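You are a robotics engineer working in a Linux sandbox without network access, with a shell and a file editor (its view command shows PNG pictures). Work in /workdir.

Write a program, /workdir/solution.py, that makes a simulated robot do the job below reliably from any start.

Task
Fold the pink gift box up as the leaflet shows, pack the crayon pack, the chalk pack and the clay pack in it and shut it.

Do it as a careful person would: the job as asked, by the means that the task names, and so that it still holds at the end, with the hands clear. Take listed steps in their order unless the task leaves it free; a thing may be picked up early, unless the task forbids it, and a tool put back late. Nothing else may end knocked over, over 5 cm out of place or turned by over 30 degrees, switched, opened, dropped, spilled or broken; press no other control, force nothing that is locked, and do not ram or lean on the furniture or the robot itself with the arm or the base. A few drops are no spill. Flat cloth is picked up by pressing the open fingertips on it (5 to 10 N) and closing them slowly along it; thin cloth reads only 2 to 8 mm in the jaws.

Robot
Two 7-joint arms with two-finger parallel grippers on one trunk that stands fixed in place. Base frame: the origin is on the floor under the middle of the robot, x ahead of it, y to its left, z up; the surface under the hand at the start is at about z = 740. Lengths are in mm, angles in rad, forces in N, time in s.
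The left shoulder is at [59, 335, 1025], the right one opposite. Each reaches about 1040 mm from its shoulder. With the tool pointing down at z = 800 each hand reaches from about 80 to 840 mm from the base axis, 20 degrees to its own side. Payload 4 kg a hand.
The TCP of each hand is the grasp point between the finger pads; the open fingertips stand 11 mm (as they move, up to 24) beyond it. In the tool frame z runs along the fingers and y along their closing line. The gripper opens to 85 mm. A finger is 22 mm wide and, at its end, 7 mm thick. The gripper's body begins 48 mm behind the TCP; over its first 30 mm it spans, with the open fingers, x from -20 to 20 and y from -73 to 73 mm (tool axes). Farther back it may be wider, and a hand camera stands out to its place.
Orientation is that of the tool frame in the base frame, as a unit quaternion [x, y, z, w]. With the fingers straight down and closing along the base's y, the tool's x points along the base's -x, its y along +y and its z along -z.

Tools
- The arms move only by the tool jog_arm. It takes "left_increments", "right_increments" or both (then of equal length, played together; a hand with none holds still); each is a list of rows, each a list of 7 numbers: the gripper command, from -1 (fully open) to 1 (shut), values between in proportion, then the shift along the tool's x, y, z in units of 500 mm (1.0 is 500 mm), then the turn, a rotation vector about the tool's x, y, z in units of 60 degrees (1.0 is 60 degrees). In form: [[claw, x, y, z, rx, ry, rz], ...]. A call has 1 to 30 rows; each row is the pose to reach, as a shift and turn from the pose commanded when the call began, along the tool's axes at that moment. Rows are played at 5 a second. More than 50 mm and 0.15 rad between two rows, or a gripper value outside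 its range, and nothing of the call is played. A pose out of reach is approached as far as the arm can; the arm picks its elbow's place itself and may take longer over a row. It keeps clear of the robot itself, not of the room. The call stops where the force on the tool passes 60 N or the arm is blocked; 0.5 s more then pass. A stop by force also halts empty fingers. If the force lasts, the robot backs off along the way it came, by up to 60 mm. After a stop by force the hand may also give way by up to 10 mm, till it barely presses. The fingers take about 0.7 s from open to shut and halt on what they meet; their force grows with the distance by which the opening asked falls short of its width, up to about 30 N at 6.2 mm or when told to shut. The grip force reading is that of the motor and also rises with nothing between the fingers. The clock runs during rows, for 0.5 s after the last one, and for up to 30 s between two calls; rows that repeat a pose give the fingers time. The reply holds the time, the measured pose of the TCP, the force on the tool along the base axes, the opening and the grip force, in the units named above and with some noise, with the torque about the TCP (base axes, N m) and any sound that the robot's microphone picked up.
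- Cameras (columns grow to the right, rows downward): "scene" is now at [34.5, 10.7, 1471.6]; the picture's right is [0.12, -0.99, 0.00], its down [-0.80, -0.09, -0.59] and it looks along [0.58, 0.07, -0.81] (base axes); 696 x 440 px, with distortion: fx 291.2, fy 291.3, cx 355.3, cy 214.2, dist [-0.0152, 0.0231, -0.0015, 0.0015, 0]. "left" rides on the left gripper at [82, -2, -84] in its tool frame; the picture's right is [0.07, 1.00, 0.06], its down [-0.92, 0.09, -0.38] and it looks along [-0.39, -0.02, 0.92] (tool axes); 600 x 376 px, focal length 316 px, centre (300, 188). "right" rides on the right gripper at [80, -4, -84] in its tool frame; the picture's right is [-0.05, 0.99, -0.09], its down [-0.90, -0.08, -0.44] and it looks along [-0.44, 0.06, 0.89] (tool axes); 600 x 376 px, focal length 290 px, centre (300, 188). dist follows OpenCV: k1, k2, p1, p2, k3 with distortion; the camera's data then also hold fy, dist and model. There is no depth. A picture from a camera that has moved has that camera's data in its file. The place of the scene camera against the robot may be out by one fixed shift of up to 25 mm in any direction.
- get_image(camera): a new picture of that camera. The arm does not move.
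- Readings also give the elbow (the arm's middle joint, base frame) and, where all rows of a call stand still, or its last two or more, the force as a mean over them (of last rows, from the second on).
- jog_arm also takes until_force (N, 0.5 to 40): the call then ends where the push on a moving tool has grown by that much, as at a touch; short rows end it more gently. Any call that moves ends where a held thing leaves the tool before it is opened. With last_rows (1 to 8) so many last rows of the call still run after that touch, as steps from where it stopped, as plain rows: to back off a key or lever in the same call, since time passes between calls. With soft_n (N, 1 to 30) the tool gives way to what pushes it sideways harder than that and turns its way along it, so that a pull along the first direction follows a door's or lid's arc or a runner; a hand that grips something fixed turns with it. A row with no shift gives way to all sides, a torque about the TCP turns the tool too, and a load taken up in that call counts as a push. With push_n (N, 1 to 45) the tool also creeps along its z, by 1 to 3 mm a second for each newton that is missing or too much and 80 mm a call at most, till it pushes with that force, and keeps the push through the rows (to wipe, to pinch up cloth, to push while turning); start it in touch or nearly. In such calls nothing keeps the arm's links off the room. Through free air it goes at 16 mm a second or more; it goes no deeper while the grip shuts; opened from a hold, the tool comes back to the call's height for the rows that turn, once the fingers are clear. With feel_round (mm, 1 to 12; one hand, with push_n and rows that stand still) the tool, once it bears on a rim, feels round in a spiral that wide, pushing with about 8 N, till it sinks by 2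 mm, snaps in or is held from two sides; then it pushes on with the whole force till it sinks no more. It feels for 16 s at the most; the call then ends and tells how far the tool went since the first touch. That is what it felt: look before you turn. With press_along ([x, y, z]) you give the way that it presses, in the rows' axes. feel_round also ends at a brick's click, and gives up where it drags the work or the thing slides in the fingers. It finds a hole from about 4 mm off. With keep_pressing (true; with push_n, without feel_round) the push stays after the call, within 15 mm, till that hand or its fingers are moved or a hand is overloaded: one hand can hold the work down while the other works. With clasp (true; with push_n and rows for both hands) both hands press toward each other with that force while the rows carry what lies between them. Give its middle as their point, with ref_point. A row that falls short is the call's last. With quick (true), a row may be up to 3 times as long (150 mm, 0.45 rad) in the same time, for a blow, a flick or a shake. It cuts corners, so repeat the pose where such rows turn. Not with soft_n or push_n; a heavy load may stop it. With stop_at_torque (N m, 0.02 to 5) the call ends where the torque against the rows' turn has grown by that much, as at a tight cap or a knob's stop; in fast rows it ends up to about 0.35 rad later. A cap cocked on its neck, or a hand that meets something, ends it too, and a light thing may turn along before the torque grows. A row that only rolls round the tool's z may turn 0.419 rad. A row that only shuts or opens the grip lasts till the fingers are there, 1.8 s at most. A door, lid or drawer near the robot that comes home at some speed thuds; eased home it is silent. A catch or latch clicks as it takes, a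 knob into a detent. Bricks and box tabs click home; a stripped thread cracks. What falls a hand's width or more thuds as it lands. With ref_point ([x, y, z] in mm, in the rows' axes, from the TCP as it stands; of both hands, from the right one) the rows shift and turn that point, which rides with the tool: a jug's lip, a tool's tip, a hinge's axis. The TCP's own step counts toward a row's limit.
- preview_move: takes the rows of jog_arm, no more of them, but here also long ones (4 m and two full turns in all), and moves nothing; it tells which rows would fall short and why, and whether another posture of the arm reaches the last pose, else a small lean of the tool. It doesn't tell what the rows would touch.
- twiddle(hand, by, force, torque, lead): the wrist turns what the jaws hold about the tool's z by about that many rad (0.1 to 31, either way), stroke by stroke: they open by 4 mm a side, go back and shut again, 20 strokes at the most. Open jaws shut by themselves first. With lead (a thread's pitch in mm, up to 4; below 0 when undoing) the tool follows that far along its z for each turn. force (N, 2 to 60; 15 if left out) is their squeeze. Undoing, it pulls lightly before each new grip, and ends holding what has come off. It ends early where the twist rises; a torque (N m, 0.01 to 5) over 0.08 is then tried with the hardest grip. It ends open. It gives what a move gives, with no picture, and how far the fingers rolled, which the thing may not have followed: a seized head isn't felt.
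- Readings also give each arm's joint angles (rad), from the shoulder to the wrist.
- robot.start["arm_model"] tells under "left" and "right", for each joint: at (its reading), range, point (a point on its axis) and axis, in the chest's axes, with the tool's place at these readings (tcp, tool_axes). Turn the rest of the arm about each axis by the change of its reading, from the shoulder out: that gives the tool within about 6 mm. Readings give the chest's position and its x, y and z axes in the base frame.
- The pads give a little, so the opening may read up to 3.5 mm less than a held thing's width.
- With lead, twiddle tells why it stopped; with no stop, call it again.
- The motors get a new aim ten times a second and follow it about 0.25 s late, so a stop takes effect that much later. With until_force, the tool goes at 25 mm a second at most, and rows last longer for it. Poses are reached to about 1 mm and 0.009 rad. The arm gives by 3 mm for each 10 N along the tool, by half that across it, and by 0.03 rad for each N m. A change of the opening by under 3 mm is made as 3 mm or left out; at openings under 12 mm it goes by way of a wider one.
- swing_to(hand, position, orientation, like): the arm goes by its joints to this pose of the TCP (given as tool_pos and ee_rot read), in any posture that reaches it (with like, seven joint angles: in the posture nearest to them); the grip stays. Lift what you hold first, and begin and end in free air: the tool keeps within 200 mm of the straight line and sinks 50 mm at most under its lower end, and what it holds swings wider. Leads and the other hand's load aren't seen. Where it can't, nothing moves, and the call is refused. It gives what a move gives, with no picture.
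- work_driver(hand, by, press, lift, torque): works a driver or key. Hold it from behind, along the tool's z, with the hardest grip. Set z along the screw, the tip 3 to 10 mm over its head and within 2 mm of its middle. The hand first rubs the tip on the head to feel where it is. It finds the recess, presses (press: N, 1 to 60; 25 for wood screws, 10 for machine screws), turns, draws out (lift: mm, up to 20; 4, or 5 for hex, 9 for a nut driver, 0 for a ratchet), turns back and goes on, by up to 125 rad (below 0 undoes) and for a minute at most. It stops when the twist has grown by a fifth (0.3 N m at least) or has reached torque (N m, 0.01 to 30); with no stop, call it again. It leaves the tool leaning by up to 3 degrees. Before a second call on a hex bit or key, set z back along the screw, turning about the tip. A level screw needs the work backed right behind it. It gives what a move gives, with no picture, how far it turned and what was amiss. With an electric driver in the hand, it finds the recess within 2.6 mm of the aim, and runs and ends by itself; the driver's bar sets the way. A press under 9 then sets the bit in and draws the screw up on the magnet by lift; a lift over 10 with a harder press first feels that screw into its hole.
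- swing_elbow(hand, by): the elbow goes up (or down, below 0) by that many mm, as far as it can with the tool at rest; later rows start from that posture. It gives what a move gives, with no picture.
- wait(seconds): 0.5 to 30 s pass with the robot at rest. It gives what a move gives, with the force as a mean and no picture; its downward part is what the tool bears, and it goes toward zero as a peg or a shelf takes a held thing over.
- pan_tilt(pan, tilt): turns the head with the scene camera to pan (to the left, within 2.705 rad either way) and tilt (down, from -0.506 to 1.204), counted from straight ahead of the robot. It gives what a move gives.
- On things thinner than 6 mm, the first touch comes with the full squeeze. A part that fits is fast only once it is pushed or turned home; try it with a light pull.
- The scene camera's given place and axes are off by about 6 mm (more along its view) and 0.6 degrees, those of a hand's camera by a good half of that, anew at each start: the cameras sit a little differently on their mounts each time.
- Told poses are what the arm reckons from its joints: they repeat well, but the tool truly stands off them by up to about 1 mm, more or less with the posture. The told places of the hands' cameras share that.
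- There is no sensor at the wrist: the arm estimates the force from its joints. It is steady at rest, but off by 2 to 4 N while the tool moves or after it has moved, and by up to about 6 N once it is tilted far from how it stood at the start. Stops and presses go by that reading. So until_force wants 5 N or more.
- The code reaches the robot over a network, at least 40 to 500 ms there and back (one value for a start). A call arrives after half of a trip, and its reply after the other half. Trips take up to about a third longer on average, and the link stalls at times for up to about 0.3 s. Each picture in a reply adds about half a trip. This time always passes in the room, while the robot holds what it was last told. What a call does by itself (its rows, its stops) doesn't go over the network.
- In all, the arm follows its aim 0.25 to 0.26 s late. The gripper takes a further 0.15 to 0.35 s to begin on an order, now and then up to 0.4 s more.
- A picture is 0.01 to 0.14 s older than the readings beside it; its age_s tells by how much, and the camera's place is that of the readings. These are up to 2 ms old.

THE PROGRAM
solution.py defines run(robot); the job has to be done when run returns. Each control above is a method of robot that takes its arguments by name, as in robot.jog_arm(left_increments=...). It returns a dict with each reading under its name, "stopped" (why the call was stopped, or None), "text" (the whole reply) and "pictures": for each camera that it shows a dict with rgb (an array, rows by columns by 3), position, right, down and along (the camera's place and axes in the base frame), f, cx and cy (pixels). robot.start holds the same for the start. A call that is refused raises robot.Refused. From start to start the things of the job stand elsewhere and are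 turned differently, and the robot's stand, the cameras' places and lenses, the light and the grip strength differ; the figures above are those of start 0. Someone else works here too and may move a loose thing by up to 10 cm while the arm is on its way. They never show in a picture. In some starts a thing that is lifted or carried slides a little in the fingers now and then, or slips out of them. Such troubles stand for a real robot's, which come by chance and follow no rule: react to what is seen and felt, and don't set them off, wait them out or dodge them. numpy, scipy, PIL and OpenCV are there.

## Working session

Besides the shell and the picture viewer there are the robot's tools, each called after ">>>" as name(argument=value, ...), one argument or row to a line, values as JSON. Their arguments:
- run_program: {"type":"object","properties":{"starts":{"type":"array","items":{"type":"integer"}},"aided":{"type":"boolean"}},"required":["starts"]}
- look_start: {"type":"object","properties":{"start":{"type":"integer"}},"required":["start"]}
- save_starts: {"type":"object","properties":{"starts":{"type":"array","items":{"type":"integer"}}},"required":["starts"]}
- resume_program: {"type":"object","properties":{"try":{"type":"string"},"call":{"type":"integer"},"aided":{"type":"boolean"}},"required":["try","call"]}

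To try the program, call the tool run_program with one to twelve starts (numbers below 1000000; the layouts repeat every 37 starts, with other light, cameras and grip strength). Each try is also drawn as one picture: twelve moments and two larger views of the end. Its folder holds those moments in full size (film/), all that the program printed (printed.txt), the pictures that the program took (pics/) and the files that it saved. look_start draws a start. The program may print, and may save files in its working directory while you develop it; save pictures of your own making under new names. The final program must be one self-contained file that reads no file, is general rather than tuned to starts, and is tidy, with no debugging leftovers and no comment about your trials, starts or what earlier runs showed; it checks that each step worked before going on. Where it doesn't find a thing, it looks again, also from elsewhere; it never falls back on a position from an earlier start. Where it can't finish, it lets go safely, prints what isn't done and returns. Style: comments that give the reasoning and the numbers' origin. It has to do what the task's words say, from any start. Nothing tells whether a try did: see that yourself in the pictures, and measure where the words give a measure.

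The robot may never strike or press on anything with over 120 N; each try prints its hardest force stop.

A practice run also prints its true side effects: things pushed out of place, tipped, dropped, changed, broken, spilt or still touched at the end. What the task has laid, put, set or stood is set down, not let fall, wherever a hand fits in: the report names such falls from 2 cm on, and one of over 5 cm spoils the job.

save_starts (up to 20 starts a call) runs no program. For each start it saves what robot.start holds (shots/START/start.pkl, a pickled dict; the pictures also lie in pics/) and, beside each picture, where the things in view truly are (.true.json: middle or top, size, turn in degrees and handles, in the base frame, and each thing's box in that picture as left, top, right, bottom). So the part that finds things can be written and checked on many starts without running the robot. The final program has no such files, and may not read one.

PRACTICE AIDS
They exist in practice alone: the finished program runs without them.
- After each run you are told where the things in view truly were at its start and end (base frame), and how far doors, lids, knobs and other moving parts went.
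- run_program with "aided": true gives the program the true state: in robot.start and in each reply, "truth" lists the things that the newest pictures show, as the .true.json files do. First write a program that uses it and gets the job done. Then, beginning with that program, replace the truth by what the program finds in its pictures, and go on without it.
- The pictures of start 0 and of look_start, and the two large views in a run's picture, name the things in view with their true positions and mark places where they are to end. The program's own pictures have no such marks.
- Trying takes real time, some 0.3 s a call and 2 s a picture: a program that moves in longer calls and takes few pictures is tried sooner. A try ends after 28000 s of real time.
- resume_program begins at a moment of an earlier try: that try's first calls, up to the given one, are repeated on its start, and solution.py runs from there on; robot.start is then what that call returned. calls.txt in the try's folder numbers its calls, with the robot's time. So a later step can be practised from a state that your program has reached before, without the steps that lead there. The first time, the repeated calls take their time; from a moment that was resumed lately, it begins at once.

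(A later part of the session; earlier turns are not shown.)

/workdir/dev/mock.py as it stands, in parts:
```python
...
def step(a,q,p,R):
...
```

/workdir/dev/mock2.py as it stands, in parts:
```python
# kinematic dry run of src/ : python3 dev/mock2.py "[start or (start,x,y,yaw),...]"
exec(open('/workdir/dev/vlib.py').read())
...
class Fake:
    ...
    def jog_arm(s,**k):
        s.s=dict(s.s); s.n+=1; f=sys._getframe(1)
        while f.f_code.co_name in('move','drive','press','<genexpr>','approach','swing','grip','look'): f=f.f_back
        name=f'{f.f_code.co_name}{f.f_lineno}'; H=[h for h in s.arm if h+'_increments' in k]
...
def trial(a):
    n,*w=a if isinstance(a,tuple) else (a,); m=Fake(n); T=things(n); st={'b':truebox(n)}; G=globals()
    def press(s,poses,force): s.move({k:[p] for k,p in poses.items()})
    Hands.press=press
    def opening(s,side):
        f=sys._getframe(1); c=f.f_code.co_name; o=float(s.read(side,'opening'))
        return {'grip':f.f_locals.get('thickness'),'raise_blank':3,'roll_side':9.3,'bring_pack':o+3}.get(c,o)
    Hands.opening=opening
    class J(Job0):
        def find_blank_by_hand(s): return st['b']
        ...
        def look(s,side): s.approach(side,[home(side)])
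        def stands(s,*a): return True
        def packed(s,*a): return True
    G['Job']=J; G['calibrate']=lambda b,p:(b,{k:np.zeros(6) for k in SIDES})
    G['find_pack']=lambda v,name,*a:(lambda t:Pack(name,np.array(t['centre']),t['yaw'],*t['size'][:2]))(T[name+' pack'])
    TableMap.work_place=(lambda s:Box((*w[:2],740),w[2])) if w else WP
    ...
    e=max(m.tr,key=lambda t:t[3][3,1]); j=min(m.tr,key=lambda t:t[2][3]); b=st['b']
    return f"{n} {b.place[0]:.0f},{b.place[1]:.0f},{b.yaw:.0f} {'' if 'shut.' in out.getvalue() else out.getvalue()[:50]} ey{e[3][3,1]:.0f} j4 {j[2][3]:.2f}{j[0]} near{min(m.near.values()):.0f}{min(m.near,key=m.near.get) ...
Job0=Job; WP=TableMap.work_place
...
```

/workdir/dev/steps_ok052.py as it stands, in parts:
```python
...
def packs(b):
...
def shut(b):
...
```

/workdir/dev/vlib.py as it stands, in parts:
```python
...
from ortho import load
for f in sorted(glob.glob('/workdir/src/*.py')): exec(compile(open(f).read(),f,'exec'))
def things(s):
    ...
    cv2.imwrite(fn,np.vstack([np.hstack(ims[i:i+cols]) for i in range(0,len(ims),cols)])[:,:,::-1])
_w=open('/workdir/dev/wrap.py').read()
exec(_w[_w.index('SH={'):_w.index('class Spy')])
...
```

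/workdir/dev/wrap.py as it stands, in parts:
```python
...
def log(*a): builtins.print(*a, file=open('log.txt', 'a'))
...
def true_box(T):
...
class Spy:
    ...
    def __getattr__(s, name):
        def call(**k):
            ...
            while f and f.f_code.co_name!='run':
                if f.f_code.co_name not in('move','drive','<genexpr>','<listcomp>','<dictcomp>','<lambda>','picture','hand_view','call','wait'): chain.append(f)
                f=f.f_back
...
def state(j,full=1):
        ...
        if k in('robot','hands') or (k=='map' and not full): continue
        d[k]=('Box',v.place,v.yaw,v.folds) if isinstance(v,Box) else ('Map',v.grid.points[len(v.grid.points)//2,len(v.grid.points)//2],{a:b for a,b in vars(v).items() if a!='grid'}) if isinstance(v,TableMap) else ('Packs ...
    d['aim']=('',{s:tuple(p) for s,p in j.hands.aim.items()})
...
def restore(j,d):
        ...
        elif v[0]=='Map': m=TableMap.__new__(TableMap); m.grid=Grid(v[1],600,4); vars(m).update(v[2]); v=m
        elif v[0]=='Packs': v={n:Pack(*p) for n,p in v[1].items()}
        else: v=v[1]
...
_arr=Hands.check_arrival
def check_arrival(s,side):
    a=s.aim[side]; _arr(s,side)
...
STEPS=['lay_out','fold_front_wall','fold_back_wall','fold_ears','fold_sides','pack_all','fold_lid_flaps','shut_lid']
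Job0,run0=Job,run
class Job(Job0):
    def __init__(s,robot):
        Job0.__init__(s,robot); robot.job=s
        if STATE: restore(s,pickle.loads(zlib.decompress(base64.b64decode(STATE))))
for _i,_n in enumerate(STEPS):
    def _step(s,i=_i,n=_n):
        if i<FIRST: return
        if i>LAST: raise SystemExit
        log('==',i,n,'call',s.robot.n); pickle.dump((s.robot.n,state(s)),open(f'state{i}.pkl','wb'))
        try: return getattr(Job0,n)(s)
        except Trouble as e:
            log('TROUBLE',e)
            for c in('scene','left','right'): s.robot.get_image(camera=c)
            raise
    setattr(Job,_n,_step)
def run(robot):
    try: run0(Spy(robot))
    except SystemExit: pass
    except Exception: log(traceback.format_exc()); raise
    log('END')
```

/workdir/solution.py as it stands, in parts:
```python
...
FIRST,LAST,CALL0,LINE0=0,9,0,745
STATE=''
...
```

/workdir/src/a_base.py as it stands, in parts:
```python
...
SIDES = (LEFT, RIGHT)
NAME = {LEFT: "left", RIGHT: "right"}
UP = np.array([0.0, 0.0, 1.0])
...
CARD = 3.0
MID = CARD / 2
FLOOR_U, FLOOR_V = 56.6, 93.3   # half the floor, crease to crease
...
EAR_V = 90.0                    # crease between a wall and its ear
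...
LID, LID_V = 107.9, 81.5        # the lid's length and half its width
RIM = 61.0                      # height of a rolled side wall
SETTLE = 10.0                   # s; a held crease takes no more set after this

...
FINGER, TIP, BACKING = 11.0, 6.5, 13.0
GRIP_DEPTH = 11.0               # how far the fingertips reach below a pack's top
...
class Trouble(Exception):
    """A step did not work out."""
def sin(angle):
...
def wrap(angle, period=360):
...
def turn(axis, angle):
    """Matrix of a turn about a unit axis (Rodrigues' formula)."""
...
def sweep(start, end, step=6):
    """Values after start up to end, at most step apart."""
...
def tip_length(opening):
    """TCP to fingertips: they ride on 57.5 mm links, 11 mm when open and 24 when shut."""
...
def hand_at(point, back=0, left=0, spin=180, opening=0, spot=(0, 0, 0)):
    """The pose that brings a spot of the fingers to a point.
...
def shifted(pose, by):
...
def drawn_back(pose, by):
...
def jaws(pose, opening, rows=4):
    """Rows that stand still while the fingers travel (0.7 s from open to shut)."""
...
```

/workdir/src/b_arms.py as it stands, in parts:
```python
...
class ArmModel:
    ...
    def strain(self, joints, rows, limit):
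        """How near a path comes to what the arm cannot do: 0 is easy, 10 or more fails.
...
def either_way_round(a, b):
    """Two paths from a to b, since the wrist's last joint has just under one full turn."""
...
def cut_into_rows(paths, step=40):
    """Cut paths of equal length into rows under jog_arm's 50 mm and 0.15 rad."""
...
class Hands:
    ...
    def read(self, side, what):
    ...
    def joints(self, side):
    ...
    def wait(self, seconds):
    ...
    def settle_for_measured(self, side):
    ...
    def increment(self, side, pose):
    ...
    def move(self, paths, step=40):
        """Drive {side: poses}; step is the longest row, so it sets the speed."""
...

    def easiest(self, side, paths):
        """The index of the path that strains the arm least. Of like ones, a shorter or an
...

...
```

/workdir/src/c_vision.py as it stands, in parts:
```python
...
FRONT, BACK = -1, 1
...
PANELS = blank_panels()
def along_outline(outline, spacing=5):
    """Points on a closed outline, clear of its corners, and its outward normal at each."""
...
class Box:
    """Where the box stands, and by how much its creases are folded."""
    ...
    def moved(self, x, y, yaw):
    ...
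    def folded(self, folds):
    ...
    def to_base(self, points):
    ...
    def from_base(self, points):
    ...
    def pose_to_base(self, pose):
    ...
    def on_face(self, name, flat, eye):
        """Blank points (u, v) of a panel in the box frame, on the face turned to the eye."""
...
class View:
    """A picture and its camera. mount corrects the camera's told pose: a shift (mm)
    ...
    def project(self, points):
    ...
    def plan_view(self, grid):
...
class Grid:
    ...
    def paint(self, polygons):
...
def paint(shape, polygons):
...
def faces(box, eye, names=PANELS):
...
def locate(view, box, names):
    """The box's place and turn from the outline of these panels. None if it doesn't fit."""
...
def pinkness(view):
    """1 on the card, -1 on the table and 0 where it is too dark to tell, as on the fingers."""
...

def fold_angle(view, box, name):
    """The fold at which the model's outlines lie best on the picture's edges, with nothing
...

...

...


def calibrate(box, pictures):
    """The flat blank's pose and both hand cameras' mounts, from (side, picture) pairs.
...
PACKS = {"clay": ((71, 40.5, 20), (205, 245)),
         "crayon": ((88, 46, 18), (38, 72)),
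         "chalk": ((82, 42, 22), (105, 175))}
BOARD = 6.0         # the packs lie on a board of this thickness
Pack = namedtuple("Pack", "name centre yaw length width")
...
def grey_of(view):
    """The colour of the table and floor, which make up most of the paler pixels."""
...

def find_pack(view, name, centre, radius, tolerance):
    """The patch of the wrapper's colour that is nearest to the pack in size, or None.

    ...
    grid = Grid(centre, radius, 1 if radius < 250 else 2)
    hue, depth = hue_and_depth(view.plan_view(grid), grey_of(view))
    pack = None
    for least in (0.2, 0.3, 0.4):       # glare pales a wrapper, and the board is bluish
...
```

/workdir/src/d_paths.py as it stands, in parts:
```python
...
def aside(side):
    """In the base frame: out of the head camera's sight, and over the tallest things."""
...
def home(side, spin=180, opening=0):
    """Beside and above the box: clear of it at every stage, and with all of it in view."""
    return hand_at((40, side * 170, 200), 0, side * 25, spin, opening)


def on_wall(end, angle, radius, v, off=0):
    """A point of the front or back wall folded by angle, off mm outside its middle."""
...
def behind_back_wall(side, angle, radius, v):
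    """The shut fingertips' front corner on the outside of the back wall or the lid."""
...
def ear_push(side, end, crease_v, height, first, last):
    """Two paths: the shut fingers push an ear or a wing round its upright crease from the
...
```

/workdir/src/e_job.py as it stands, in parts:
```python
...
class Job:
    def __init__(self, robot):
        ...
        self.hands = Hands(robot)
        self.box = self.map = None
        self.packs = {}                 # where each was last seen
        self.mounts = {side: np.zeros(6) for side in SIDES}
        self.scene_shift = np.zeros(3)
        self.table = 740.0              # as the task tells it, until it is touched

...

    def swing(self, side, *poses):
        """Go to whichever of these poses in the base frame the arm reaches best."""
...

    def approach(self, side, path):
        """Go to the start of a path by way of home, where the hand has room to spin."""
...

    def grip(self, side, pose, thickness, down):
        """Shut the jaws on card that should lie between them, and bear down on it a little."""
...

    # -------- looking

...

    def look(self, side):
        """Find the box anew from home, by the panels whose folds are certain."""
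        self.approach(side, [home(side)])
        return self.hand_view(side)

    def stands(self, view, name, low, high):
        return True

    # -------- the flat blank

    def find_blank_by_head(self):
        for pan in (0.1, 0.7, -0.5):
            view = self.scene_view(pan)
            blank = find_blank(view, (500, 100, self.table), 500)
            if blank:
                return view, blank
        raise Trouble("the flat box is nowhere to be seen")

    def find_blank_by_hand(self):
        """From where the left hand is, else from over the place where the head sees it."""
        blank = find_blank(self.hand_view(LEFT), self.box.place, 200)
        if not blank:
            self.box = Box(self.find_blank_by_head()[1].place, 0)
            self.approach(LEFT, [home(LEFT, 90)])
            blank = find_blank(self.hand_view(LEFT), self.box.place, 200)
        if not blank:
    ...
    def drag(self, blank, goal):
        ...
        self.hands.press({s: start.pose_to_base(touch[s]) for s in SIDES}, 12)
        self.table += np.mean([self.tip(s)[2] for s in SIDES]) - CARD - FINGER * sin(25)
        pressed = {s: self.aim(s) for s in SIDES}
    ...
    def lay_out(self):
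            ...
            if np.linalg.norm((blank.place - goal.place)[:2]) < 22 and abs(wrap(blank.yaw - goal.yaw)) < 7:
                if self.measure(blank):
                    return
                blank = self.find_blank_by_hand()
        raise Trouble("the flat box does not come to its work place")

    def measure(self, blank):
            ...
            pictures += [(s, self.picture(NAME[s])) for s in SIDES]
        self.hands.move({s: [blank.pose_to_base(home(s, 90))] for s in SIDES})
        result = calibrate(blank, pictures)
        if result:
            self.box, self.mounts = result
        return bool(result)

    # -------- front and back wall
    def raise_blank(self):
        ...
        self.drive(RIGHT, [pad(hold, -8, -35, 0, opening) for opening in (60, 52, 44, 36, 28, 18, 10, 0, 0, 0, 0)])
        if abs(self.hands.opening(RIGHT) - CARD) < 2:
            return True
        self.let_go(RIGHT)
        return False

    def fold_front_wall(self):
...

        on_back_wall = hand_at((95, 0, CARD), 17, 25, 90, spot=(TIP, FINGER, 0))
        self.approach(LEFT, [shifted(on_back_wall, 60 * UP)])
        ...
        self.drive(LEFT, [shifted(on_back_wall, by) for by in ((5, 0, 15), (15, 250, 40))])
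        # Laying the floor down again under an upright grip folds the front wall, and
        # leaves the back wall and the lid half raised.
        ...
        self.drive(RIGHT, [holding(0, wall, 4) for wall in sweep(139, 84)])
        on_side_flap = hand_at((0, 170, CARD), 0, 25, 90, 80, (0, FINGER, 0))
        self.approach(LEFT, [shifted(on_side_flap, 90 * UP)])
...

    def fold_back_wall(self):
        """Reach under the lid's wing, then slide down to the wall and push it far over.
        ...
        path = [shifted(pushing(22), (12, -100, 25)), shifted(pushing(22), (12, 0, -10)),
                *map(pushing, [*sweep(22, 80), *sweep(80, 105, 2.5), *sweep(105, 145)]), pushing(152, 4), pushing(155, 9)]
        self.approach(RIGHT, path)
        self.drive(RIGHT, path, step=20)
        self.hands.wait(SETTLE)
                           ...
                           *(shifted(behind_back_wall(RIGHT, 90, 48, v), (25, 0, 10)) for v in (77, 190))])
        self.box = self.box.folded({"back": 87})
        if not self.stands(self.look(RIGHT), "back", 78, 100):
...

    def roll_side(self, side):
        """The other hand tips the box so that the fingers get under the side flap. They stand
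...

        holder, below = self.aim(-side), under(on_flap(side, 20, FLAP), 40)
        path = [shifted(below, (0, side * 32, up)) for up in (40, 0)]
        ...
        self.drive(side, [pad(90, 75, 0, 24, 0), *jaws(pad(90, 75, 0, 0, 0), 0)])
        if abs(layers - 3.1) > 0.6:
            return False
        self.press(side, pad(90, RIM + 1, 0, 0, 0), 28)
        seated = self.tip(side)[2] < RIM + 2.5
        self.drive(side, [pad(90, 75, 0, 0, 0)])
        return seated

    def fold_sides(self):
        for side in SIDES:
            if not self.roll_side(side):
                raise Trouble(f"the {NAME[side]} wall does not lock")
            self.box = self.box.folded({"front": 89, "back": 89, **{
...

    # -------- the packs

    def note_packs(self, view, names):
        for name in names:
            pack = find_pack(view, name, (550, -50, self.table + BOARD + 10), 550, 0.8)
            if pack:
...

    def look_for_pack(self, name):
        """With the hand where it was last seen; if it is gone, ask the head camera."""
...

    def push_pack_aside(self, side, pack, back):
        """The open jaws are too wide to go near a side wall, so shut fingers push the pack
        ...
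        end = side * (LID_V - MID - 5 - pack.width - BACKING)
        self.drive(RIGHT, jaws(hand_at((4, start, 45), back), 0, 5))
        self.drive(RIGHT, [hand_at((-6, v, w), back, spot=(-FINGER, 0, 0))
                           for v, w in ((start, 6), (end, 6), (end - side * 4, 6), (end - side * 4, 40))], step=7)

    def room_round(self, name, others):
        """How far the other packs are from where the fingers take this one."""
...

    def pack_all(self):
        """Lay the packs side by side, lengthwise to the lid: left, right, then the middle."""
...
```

View /workdir/v/a.png

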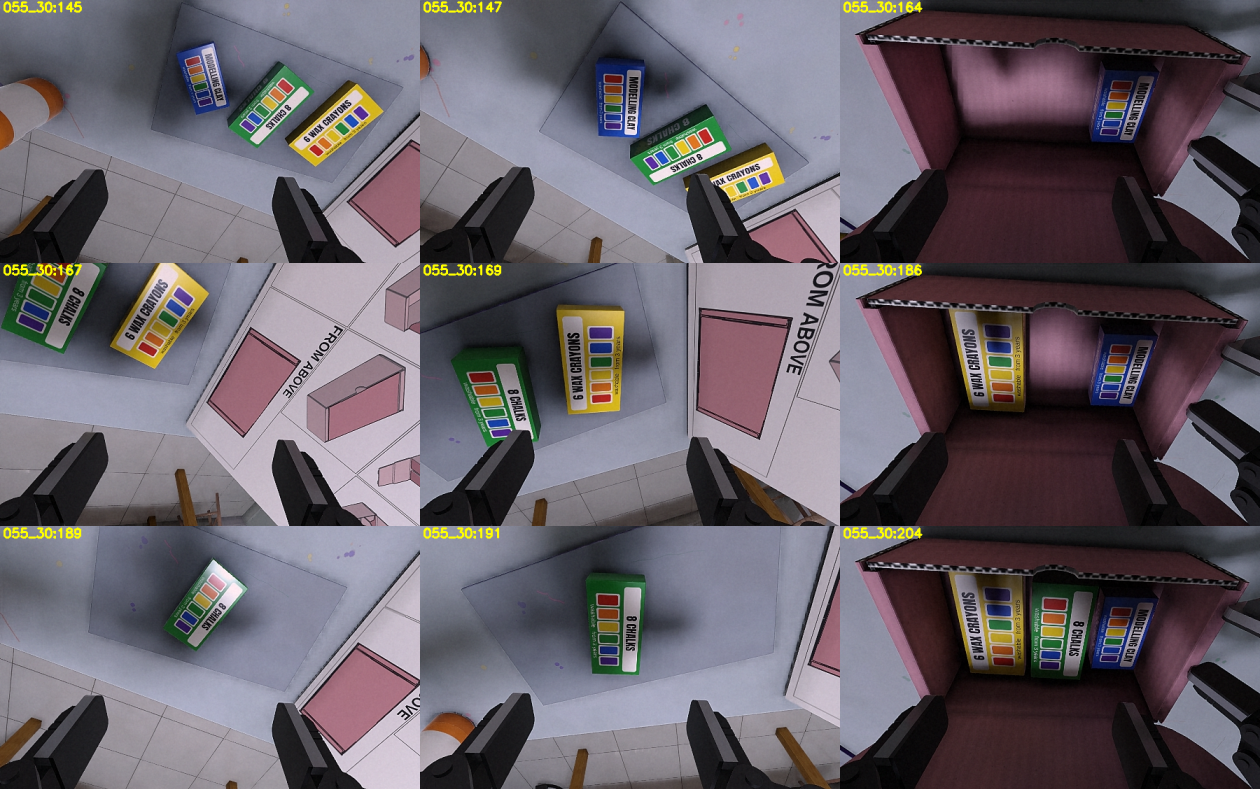

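```bash
cd /workdir && cp -r src dev/src055 && python3 - <<'EOF'
def sub(p,*pairs):
    s=open(p).read()
    for a,b in pairs:
        assert s.count(a)==1,(a,s.count(a)); s=s.replace(a,b)
    open(p,'w').write(s)
def between(p,a,b,new):
    s=open(p).read(); i=s.index(a); j=s.index(b,i) if b else len(s); open(p,'w').write(s[:i]+new+s[j:])
open('dev/ed.py','w').write('''def sub(p,*pairs):
    s=open(p).read()
    for a,b in pairs:
        assert s.count(a)==1,(a,s.count(a)); s=s.replace(a,b)
    open(p,'w').write(s)
def between(p,a,b,new):
    s=open(p).read(); i=s.index(a); j=s.index(b,i) if b else len(s); open(p,'w').write(s[:i]+new+s[j:])
A,B,C,D,E=('/workdir/src/'+n+'.py' for n in('a_base','b_arms','c_vision','d_paths','e_job'))
''')
A,B,C,D,E=('/workdir/src/'+n+'.py' for n in('a_base','b_arms','c_vision','d_paths','e_job'))
open(A,'a').write('''

def touches(pose, points):
    """Whether any of the points lies within the outline of the fingers or the camera."""
    x, y, z = ((points - pose.tcp) @ pose.axes).T
    behind, half = tip_length(pose.opening) - z, pose.opening / 2
    fingers = (abs(x) < 20) & (abs(y) < np.interp(behind, (0, 36, 46, 90), (half + TIP, half + BACKING, half + 35, 73)))
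    camera = (behind > 106) & (x > -55) & (x < 100) & (abs(y) < np.where(behind < 155, 25, 47))
    return ((behind > 0) & (fingers | camera)).any()
''')
between(B,'    def easiest','    def press','''    def easiest(self, side, paths, handicaps=None, obstacles=np.empty((0, 3))):
        """The index of the path that keeps clear of the obstacles and strains the arm least.
        Of like ones, a shorter or an earlier one wins."""
        least, choice = np.inf, 0
        for i, path in enumerate(paths):
            rows = cut_into_rows([[self.aim[side], *path]])[0]
            cost = (handicaps[i] if handicaps else 0.01 * i) + 0.02 * len(rows)
            if cost < least:
                cost += 3 * sum(touches(pose, obstacles) for pose in rows)
                cost += self.model[side].strain(self.joints(side), rows, least - cost)
            if cost < least:
                least, choice = cost, i
        return choice

''')
sub(B,('''    def check_arrival''','''    def lower(self, side, most):
        """Go straight down until the hand, or what it holds, meets something."""
        rows = [self.increment(side, shifted(self.aim[side], -down * UP)) for down in sweep(0, most, 20)]
        self.reading = self.robot.jog_arm(**{f"{NAME[side]}_increments": rows}, until_force=8)
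        for each in SIDES:
            self.settle_for_measured(each)

    def let_go(self, side):
        """Take the load off, open the jaws and draw the fingers back along their length."""
        pose = self.pose(side)
        pose = pose._replace(opening=np.clip(pose.opening + 8, 24, 85))
        self.move({side: [*jaws(pose, pose.opening), drawn_back(pose, 70)]})

    def check_arrival'''))
sub(C,('''def fold_angle''','''def search(view, box):
    """Roughly where the box is after it has been pushed by up to 12 cm."""
    pink = pinkness(view)
    shapes = [box.from_base(face) for face in faces(box, view.place)]
    shifts = range(-120, 121, 15)
    return max((box.moved(*by) for by in product(shifts, shifts, range(-30, 31, 10))),
               key=lambda b: pink[paint(pink.shape, [view.project(b.to_base(s)) for s in shapes]) > 0].sum())


def fold_angle'''))
sub(D,('hand_at((40, side * 170, 200), 0, side * 25, spin, opening)','hand_at((5, side * 170, 200), 5, side * 25, spin, opening)'))
sub(E,('''        self.box = self.map = None
        self.packs = {}                 # where each was last seen
''','''        self.box = self.map = None
        self.holds = {}                 # how each hand holds the box, if it does
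        self.packs = {}                 # where each loose pack was last seen
        self.packed = {}                # the packs in the box, by side
'''))
between(E,'    def swing','    def approach','''    def swing(self, side, *poses, **care):
        """Go to whichever of these poses in the base frame the arm reaches best."""
        ways = [way for pose in poses for way in either_way_round(self.hands.aim[side], pose)]
        self.hands.move({side: ways[self.hands.easiest(side, ways, **care)]})

''')
between(E,'    def grip','    # -------- looking','''    # -------- holding the box

    def hold(self, side, how):
        """Take hold of the box with this hand, and only then let go with the other one."""
        loose, believed = not self.holds, self.box
        if self.holds.get(side) != how:
            self.let_go(side)
            how(side)
            self.holds[side] = how
        self.let_go(-side)
        if loose:
            self.look(-side)
            if np.linalg.norm(self.box.place - believed.place) > 6:
                raise Trouble("the box was moved before it was held")

    def let_go(self, side):
        if self.holds.pop(side, None):
            self.hands.let_go(side)

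    def grip(self, side, pose, layers, down, what):
        """Shut the jaws on card that should lie between them, and bear down on it a little."""
        self.drive(side, [pose, *jaws(pose, 0), shifted(pose, -down * UP)._replace(opening=0)])
        if abs(self.hands.opening(side) - layers * CARD) > 2:
            raise Trouble(f"the {what} is not between the jaws")

    def by_back_wall(self, side):
        pose = hand_at((95, 0, CARD), 17, side * 25, 90, spot=(TIP, side * FINGER, 0))
        self.approach(side, [shifted(pose, 60 * UP)])
        self.press(side, pose, 28)

    def by_side_flap(self, side):
        """Under two spread fingertips the box can neither slide nor turn."""
        pose = hand_at((0, side * 170, CARD), 0, side * 25, 90, 80, (0, side * FINGER, 0))
        self.approach(side, [shifted(pose, 90 * UP)])
        self.press(side, pose, 40)

    def by_front_wall(self, side):
        """Held at 87 degrees: a side wall only rolls over the ears of walls at 82..91."""
        pose = hand_at((-57.8, side * 40, 25), -3, side * 35, 90, 30)
        self.approach(side, [drawn_back(pose, 110), pose])
        self.grip(side, pose, 1, 5, "front wall")

    def by_side_wall(self, side):
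        pose = hand_at((-10, side * 90, 35), -6, opening=26)
        self.approach(side, [shifted(pose, 40 * UP)])
        self.grip(side, pose, 3, 3, "rolled side wall")

    def by_rim(self, side):
        """Pressed down by the outer edge of a side wall, clear of the lid."""
        pose = hand_at((-22, side * 95, RIM + 1), 0, side * 25, 90, 36, (0, -3 * side, 0))
        self.approach(side, [shifted(pose, (0, side * 20, 30))])
        self.press(side, pose, 20)

    def by_tuck(self, side):
        pose = on_tuck(side, opening=60)
        self.approach(side, [drawn_back(pose, 70), pose])
        self.drive(side, [pose])
        self.grip(side, on_tuck(side, opening=30), 1, 3, "tuck flap")

''')
between(E,'    def look(self','    # -------- the flat blank','''    def look(self, side):
        """Find the box anew by the panels whose folds are certain; by the other hand if need be."""
        for side in (side, -side):
            if side not in self.holds:
                self.approach(side, [home(side)])
                view = self.hand_view(side)
                firm = [*product(("outer", "top"), SIDES), ("inner", side)]
                firm += ["front", "back"] * (self.box.folds.get(("inner", LEFT)) == 90)
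                box = locate(view, self.box, firm) or locate(view, search(view, self.box), firm)
                if box:
                    self.box = box
                    return view
        raise Trouble("the box does not look as it should")

    def check(self, side, wanted):
        """Look whether creases stand within {name: (least, most)}, parents first."""
        self.box = self.box.folded({name: np.mean(limits) for name, limits in wanted.items()})
        view = self.look(side)
        for name in wanted:
            self.box = self.box.folded({name: fold_angle(view, self.box, name)})
        for name, (least, most) in wanted.items():
            if not least <= self.box.folds[name] <= most:
                raise Trouble(f"a crease stands at {self.box.folds[name]} degrees instead of {least}..{most}")

''')
sub(E,('''                if self.measure(blank):
                    return
''','''                if self.measure(blank):
                    return self.hold(LEFT, self.by_back_wall)
'''),
('''        self.hands.move({s: [blank.pose_to_base(home(s, 90))] for s in SIDES})
        result = calibrate(blank, pictures)
        if result:
            self.box, self.mounts = result
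        return bool(result)
''','''        result = calibrate(blank, pictures)
        if not result:
            raise Trouble("the pictures of the flat box do not agree")
        self.box, self.mounts = result
'''),
('''                if self.measure(blank):
                    return self.hold(LEFT, self.by_back_wall)
                blank = self.find_blank_by_hand()
''','''                self.measure(blank)
                return self.hold(LEFT, self.by_back_wall)
'''),
('''        if abs(self.hands.opening(RIGHT) - CARD) < 2:
            return True
        self.let_go(RIGHT)
        return False
''','''        if abs(self.hands.opening(RIGHT) - CARD) > 2:
            raise Trouble("the front wall did not come up")
        self.holds[RIGHT] = self.raise_blank
'''),
("self.table += np.mean([self.tip(s)[2] for s in SIDES]) - CARD - FINGER * sin(25)","self.table += np.mean([self.tip(s)[2] for s in SIDES]) - CARD - FINGER * sin(25) + 0.8     # pads give"),
)
between(E,'        on_back_wall = hand_at','        # Laying the floor','''        self.hold(LEFT, self.by_back_wall)
        self.raise_blank()
        del self.holds[LEFT]        # it has to leave sideways, from behind the raised floor
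        self.drive(LEFT, [shifted(self.aim(LEFT), by) for by in ((5, 0, 30), (15, 250, 55))])
''')
between(E,'        on_side_flap = hand_at','    def fold_back_wall','''        self.hold(LEFT, self.by_side_flap)
        self.check(RIGHT, {"back": (30, 65), "front": (65, 100)})

''')
sub(E,('''pushing(152, 4), pushing(155, 9)]
        self.approach''','''pushing(152, 4), pushing(155, 9)]
        self.hold(LEFT, self.by_side_flap)
        self.approach'''))
between(E,'        self.box = self.box.folded({"back": 87})','    def roll_side','''        self.check(RIGHT, {"back": (80, 96)})

    # -------- ears and side walls

    def push_round(self, side, *where):
        there, back = ear_push(side, *where)
        self.approach(side, there)
        self.drive(side, there)
        self.hands.wait(SETTLE)
        self.drive(side, back)

    def fold_ear(self, side, wall):
        self.hold(-side, self.by_side_flap if side == RIGHT else self.by_front_wall)
        if wall == "front":
            self.push_round(side, FRONT, EAR_V, 15, 0, 163)
        else:
            self.push_round(side, BACK, EAR_V, 15, -25, 164)        # these ears start bent back
        self.check(side, {wall: (65, 100), (wall + " ear", side): (80, 115)})

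    def right_back_wall(self):
        """The pushes on its ears have drawn the wall outward, and it stays where it is put."""
        path = [behind_back_wall(LEFT, angle, 120, v)
                for angle, v in ((70, 190), (70, 105), (96, 105), (75, 105), (75, 190))]
        self.hold(RIGHT, self.by_front_wall)
        self.approach(LEFT, path)
        self.drive(LEFT, path, step=12)
        self.check(LEFT, {"back": (82, 94)})

''')
sub(E,('''        holder, below = self.aim(-side)''','''        self.hold(-side, self.by_front_wall if side == LEFT else self.by_side_wall)
        holder, below = self.aim(-side)'''))
between(E,'        if abs(layers - 3.1) > 0.6:','    # -------- the packs','''        if abs(layers - 3.1) > 0.6:
            raise Trouble("the side flap did not roll over the ears")
        self.press(side, pad(90, RIM + 1, 0, 0, 0), 28)
        if self.tip(side)[2] > RIM + 2.5:
            raise Trouble("the tabs do not go into their slots")
        self.drive(side, [pad(90, 75, 0, 0, 0)])
        self.box = self.box.folded({"front": 89, "back": 89, **{
            (name, side): 90 for name in ("outer", "top", "inner", "front ear", "back ear")}})
        self.check(side, {("outer", side): (82, 98)})

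''')
between(E,'    def look_for_pack','    def push_pack_aside','''    def obstacles(self):
        """Points on the box's edges and in the tall things that stand round it."""
        edges = [self.box.on_face(name, along_outline(PANELS[name].outline, 8)[0], UP) for name in PANELS]
        tall = self.map.grid.points[::2, ::2][self.map.tall[::2, ::2]]
        return np.vstack([self.box.to_base(np.vstack(edges)), tall + 70 * UP, tall + 130 * UP])

    def leave_box(self):
        """Take the right hand out to the side, in front of the lid's wing."""
        u, v, _ = self.tip(RIGHT)
        if u < FLOOR_U and v > -200:
            self.drive(RIGHT, [shifted(self.aim(RIGHT), (0, -230 - v, 30))])

    def look_for_pack(self, name):
        """With the hand where it was last seen; if it is gone, ask the head camera."""
        for pan in (0, -0.6, 0.5, None):
            if name in self.packs:
                centre = self.packs[name].centre
                u, v, _ = self.box.from_base(centre)
                if u < FLOOR_U and v > -200:
                    self.swing(RIGHT, self.box.pose_to_base(over_box(-230)), obstacles=self.obstacles())
                    self.drive(RIGHT, [over_box(min(v, 0))])
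                else:
                    self.swing(RIGHT, *(hand_at(centre + 150 * UP, back, 0, 120, 85) for back in (0, -20, -35)),
                               obstacles=self.obstacles())
                pack = find_pack(self.hand_view(RIGHT), name, centre, 200, 0.5, self.grey)
                if pack:
                    return pack
            if pan is None:
                raise Trouble(f"the {name} pack is nowhere to be seen")
            self.leave_box()
            self.swing(RIGHT, aside(RIGHT))
            self.note_packs(self.scene_view(pan), [name])

    def plan_pick(self, pack, slot):
        """Choose the end of the pack that faces the lid, the hand's lean and the way over.

        Over the box the hand has to lean 6 degrees away from the lid, and more where the arm
        is at full stretch. A sideways lean gives a poorer grip, so it is the last resort.
        """
        gate = [(FLOOR_U, -250, 52)] * (self.box.from_base(pack.centre)[0] > FLOOR_U)
        way = [(4, v, w) for v, w in ((-215, 52), (-160, 85)) if v > self.box.from_base(pack.centre)[1] or gate]
        plans, handicaps = [], []
        for left, back, yaw in product((0, -10, 10, 20), (-6, -16, -25), wrap(pack.yaw + 30, 180) + np.array([-30, 150])):
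            above, pick, lifted = (Box(pack.centre, yaw).pose_to_base(hand_at(up * UP, back, left, opening=opening))
                                   for up, opening in ((100, 80), (0, pack.width + 12), (42 if len(way) == 2 else 80, pack.width)))
            over = [self.box.pose_to_base(hand_at(point, back, opening=pack.width)) for point in (*gate, *way, (4, slot, 85))]
            for there, carry in product(either_way_round(self.hands.aim[RIGHT], above), either_way_round(lifted, over[0])):
                plans.append((yaw, back, left, there, pick, [lifted, *carry, *over[1:]]))
                handicaps.append(abs(left) / 5 - back / 100)
        paths = [[*there, pick, *carry] for *_, there, pick, carry in plans]
        return plans[self.hands.easiest(RIGHT, paths, handicaps, self.obstacles())]

    def bring_pack(self, name, slot):
        """Pick a pack up and hold it over its slot. Gives its height and the hand's lean,
        or None if it was moved in the meantime or has slipped out."""
        self.packs[name] = guess = self.look_for_pack(name)
        yaw, back, left, there, _, carry = self.plan_pick(guess, slot)
        self.hands.move({RIGHT: there})
        view = self.hand_view(RIGHT)
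        pack = find_pack(view, name, guess.centre, 120, 0.5, self.grey)
        if not pack or np.linalg.norm(pack.centre - guess.centre) > 25 or abs(wrap(pack.yaw - yaw, 180)) > 15:
            return None
        yaw += wrap(pack.yaw - yaw, 180)

        def at(w, opening, spot=(0, 0, 0)):
            return Box((*pack.centre[:2], self.table), yaw).pose_to_base(hand_at(w * UP, back, left, 180, opening, spot))

        # A touch gives the pack's top, and with that its place free of parallax.
        usual = PACKS[name][0][2]
        touch = at(BOARD + usual + 2, 0, (-FINGER, np.sign(left) * TIP, 0))
        self.hands.press({RIGHT: touch}, 9)
        top = BOARD + usual + 2 + self.hands.pose(RIGHT).tcp[2] - touch.tcp[2]
        height = top - BOARD * (top > usual + BOARD / 2)
        self.hands.move({RIGHT: [at(top + 15, 0), *jaws(at(top + 15, 0), pack.width + 12)]})
        if height < usual - 6:
            return None
        pack = find_pack(view, name, (*pack.centre[:2], self.table + top - height / 2), 120, 0.5, self.grey) or pack
        self.hands.move({RIGHT: [at(w, pack.width + 12) for w in (top + 10, top - GRIP_DEPTH)]}, step=8)
        # The cartons are light, so the jaws are only asked a few mm under their width.
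        for asked in pack.width - np.array([3, 7, 11]):
            self.hands.move({RIGHT: jaws(at(top - GRIP_DEPTH, pack.width), asked)})
            width = self.hands.opening(RIGHT)
            if width > asked + 1.5:
                break
        for pose in carry:
            self.hands.move({RIGHT: [pose._replace(opening=asked)]})
            self.packs[name] = pack._replace(centre=np.r_[pose.tcp[:2], pack.centre[2]], width=width)
            if not self.carries_pack():
                return None
        return height, back

    def carries_pack(self):
        return 25 < self.hands.aim[RIGHT].opening < self.hands.opening(RIGHT) - 1 < 55

''')
between(E,'    def pack_all',None,'''    def put_pack_in(self, side):
        """The packs lie side by side, lengthwise to the lid: left, right, then the middle (0)."""
        self.hold(LEFT, self.by_rim)
        waiting = [name for name in PACKS if name not in (pack.name for pack in self.packed.values())]
        name = max(waiting, key=lambda n: self.room_round(n, waiting))
        slot = 27 * side or (self.packed[RIGHT].width - self.packed[LEFT].width) / 2
        for _ in range(5):
            self.drive(RIGHT, [shifted(self.aim(RIGHT), max(0, 100 - self.tip(RIGHT)[2]) * UP)])
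            self.leave_box()
            held = self.bring_pack(name, slot)
            if held:
                break
        else:
            raise Trouble(f"the {name} pack cannot be picked up")
        (height, back), pack = held, self.packs[name]
        # An inward lean keeps the gripper off the side wall. In the middle the fingers
        # have to stay above the other two packs, some 12 mm short of the floor.
        w = CARD + (height - GRIP_DEPTH + pack.width / 2 * sin(8) if side else self.tallest - FINGER * sin(back)) + 0.5
        down = hand_at((4, slot, w), back, -8 * side, 180, pack.width)._replace(opening=self.hands.aim[RIGHT].opening)
        self.drive(RIGHT, [shifted(down, 50 * UP), down], step=10)
        self.drive(RIGHT, [*jaws(down, pack.width + 6), shifted(down, 35 * UP)._replace(opening=pack.width + 6)])
        if side:
            slot = self.push_pack_aside(side, slot, pack.width, back)
        self.packs[name] = pack._replace(centre=self.box.to_base((4, slot, CARD + height / 2)))
        self.drive(RIGHT, [over_box(-10)] * 4)
        seen = find_pack(self.hand_view(RIGHT), name, self.packs[name].centre, 90, 0.9, self.grey)
        if not seen or abs(self.box.from_base(seen.centre)[1] - slot) > 12 or abs(wrap(seen.yaw - self.box.yaw, 180)) > 15:
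            raise Trouble(f"the {name} pack does not lie in its place")
        self.packed[side] = self.packs.pop(name)
        self.tallest = max(self.tallest, height)
        self.leave_box()

    # -------- the lid

    def fold_wing(self, side):
        self.hold(-side, self.by_tuck)
        self.push_round(side, BACK, LID_V, 125, 0, 160)
        self.check(side, {("wing", side): (85, 115)})

    def fold_tuck(self):
        """Bent only so far, the tuck springs against the front wall and keeps the lid shut."""
        self.hold(RIGHT, self.by_tuck)
        self.by_rim(LEFT)
        self.holds[LEFT] = self.by_rim
        self.drive(RIGHT, [on_tuck(RIGHT, angle) for angle in sweep(0, 82)])
        self.hands.wait(SETTLE / 2)
        self.drive(RIGHT, [on_tuck(RIGHT, angle) for angle in sweep(82, 46)])
        self.let_go(RIGHT)
        self.check(RIGHT, {"lid": (-15, 15), "tuck": (30, 75)})

    def shut_lid(self):
        """The rear finger brings the lid down while the front one tucks the flap in, past
        the front wall's top, which it meets at a lid angle of 65 degrees."""
        start = shifted(on_lid(0, 22, 85), (14, 0, 0))
        path = [shifted(start, (0, -30, 75)), start,
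                *(on_lid(lid, 22 + lid / 4.5, 85, 0.45 * max(0, lid - 26)) for lid in sweep(0, 54))]
        self.hold(LEFT, self.by_rim)
        self.approach(RIGHT, path)
        self.drive(RIGHT, path)
        self.drive(RIGHT, [astride_lid(54, tuck) for tuck in (35, 35, 35, *sweep(35, 109))])
        self.drive(RIGHT, [astride_lid(lid, 109) for lid in sweep(54, 71, 2)])
        self.drive(RIGHT, [on_lid(71, 34, 75)])
        self.drive(RIGHT, [on_lid(lid, 25, 75) for lid in sweep(71, 95, 3)])
        self.hands.wait(SETTLE)
        self.drive(RIGHT, [shifted(self.aim(RIGHT), 60 * UP)], step=20)
        self.check(RIGHT, {"lid": (86, 98), "tuck": (70, 160)})

    # -------- when a step fails, and at the end

    def clear_hands(self):
        """Set down what is carried, let go of the box and raise both hands."""
        if self.carries_pack():
            self.hands.lower(RIGHT, self.hands.pose(RIGHT).tcp[2] - self.table)
        for side in sorted(SIDES, key=self.holds.__contains__):
            self.hands.let_go(side)
            pose = self.hands.aim[side]
            self.hands.move({side: [shifted(pose, max(0, self.table + 200 - pose.tcp[2]) * UP)]})
        self.holds.clear()

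    def attempt(self, step, *arguments):
        """Do a step. If it fails, clear the hands, look at the box and try it again."""
        for tries in range(TRIES):
            try:
                if tries and step != self.lay_out:
                    self.approach(LEFT, [home(LEFT)])
                    self.look(RIGHT)
                return step(*arguments)
            except Trouble as trouble:
                if tries == TRIES - 1:
                    raise
                print(f"Trying again: {trouble}.")
                self.clear_hands()


def run(robot):
    job = Job(robot)
    steps = [("lay the flat box out", job.lay_out),
             ("fold the front wall", job.fold_front_wall),
             ("fold the back wall", job.fold_back_wall),
             *((f"fold the {NAME[side]} {wall} ear", job.fold_ear, side, wall)
               for side in (RIGHT, LEFT) for wall in ("front", "back")),
             ("set the back wall upright", job.right_back_wall),
             *((f"roll the {NAME[side]} wall", job.roll_side, side) for side in SIDES),
             *((f"put the {count} pack in", job.put_pack_in, side)
               for count, side in (("first", LEFT), ("second", RIGHT), ("third", 0))),
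             *((f"fold the {NAME[side]} wing", job.fold_wing, side) for side in SIDES),
             ("fold the tuck flap", job.fold_tuck),
             ("shut the lid", job.shut_lid)]
    try:
        while steps:
            job.attempt(*steps[0][1:])
            steps.pop(0)
        print("The box is folded, packed and shut.")
    except (Trouble, robot.Refused) as trouble:
        print(f"Stopped: {trouble}. Not done: {', '.join(step[0] for step in steps)}.")
    try:
        job.clear_hands()
    except (Trouble, robot.Refused) as trouble:
        print(f"The hands are not clear: {trouble}.")
''')
between(E,'    def push_pack_aside','        self.drive(RIGHT, jaws(hand_at((4, start','''    def push_pack_aside(self, side, slot, width, back):
        """The open jaws are too wide to go near a side wall, so shut fingers push the pack
        there. It stops 5 mm short of where the lid's wing comes down. Gives its new v."""
        start = slot - side * (width / 2 + BACKING + 3)
        end = side * (LID_V - MID - 5 - width - BACKING)
''')
sub(E,('''(end - side * 4, 40))], step=7)
''','''(end - side * 4, 40))], step=7)
        return end + side * (BACKING + width / 2)
'''),('''        self.mounts = {side: np.zeros(6) for side in SIDES}
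''','''        self.tallest = 0                # of the packs in the box
        self.mounts = {side: np.zeros(6) for side in SIDES}
        self.grey = None                # the table's colour in the right hand's camera
'''),('''        self.box, self.mounts = result
''','''        self.box, self.mounts = result
        self.grey = grey_of(View(pictures[-1][1]))
'''),('550, 0.8)','550, 0.8, grey_of(view))'))
sub(C,('def find_pack(view, name, centre, radius, tolerance):','def find_pack(view, name, centre, radius, tolerance, grey):'),('view.plan_view(grid), grey_of(view))\n    pack','view.plan_view(grid), grey)\n    pack'))
sub(D,('''def on_wall(''','''def over_box(v):
    """The right hand in front of the open lid, its camera looking down into the box."""
    return hand_at((0, v, 110), -10, opening=85)


def on_wall('''))
sub(A,('''SETTLE = 10.0 ''','''TRIES = 4                       # for each step
SETTLE = 10.0 '''))
# dev wrapper
between('dev/wrap.py','STEPS=','def run(robot)','''Job0,run0=Job,run
def print(*a): builtins.print(*a); log('PRINT',*a)
class Job(Job0):
    def __init__(s,robot):
        Job0.__init__(s,robot); robot.job=s; robot.i=-1
        if STATE: restore(s,pickle.loads(zlib.decompress(base64.b64decode(STATE))))
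    def attempt(s,step,*a):
        s.robot.i+=1; i=s.robot.i
        if i<FIRST: return
        if i>LAST: raise SystemExit
        log('==',i,step.__name__,*a,'call',s.robot.n); pickle.dump((s.robot.n,state(s)),open(f'state{i}.pkl','wb'))
        return Job0.attempt(s,step,*a)
    def clear_hands(s):
        s.robot.get_image(camera='scene'); Job0.clear_hands(s); s.robot.get_image(camera='scene')
    def look(s,side):
        old=s.box; v=Job0.look(s,side); tb=true_box(s.robot.T)
        d=lambda a,b:','.join(f'{x:.1f}' for x in(*a.from_base(b.place)[:2],wrap(b.yaw-a.yaw)))
        log('  LOOK moved',d(old,s.box),'err',d(tb,s.box) if tb else ''); return v
    def check(s,side,wanted):
        try: Job0.check(s,side,wanted)
        finally: log('  CHECK',{n:s.box.folds[n] for n in wanted})
    def plan_pick(s,pack,slot):
        p=Job0.plan_pick(s,pack,slot); log('  PLAN',pack.name,s.box.from_base(pack.centre).round(),np.round(p[:3]),round(pack.width,1)); return p
''')
sub('dev/wrap.py',("        d[k]=('Box'","        d[k]=('Holds',{s:h.__name__ for s,h in v.items()}) if k=='holds' else ('Box'"),("        elif v[0]=='Packs'","        elif v[0]=='Holds': v={s:getattr(j,n) for s,n in v[1].items()}\n        elif v[0]=='Packs'"),("'call','wait')","'call','wait','attempt')"))
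sub('dev/mock2.py',("f.f_locals.get('thickness')","3*f.f_locals.get('layers',0)"),("'bring_pack':o+3}","'bring_pack':o+3,'carries_pack':o+3*(sys._getframe(2).f_code.co_name=='bring_pack')}"),
("""        def stands(s,*a): return True
        def packed(s,*a): return True
""","""        def check(s,side,w): s.box=s.box.folded({n:np.mean(l) for n,l in w.items()}); s.look(side)
        def plan_pick(s,pack,slot):
            p=Job0.plan_pick(s,pack,slot); st['j']=s; ob=s.obstacles()
            k=sum(touches(r,ob) for r in cut_into_rows([[s.hands.aim[RIGHT],*p[3],p[4],*p[5]]])[0]); st['p']=st.get('p','')+(f' [{p[1]},{p[2]}'+(f',hit{k}' if k else '')+']' if k or p[2] or p[1]<-16 else ''); return p
"""),("lambda v,name,*a:(lambda t","lambda v,name,*a:Pack(name,a[0],st['b'].yaw,80,40) if a[1]==90 else (lambda t"),("\"+' '.join(k+':'","\"+st.get('p','')+' '+' '.join(k+':'"),("'grip','look')","'grip','look','check')"))
EOF
export OMP_NUM_THREADS=1 OPENBLAS_NUM_THREADS=1; time python3 dev/mock2.py "range(37)"
```

```text
multiprocessing.pool.RemoteTraceback: 
"""
Traceback (most recent call last):
  File "/workdir/dev/mock2.py", line 45, in trial
    with contextlib.redirect_stdout(out): run(m)
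                                          ~~~^^^
  File "/workdir/src/e_job.py", line 598, in run
    job.attempt(*steps[0][1:])
    ~~~~~~~~~~~^^^^^^^^^^^^^^^
  File "/workdir/src/e_job.py", line 574, in attempt
    return step(*arguments)
  File "/workdir/src/e_job.py", line 497, in put_pack_in
    held = self.bring_pack(name, slot)
  File "/workdir/src/e_job.py", line 429, in bring_pack
    yaw, back, left, there, _, carry = self.plan_pick(guess, slot)
                                       ~~~~~~~~~~~~~~^^^^^^^^^^^^^
  File "/workdir/dev/mock2.py", line 39, in plan_pick
    p=Job0.plan_pick(s,pack,slot); st['j']=s; ob=s.obstacles()
  File "/workdir/src/e_job.py", line 412, in plan_pick
    gate = [(FLOOR_U, -250, 52)] * (self.box.from_base(pack.centre)[0] > FLOOR_U)
           ~~~~~~~~~~~~~~~~~~~~~~^~~~~~~~~~~~~~~~~~~~~~~~~~~~~~~~~~~~~~~~~~~~~~~~
TypeError: can't multiply sequence by non-int of type 'numpy.bool'
"""

The above exception was the direct cause of the following exception:

Traceback (most recent call last):
  File "/workdir/dev/mock2.py", line 57, in <module>
    for r in Pool(2).imap(trial,eval(sys.argv[1])): print(r)
             ~~~~~~~~~~~~^^^^^^^^^^^^^^^^^^^^^^^^^
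TypeError: can't multiply sequence by non-int of type 'numpy.bool'

real	0m2.390s
user	0m4.126s
sys	0m0.153s
```

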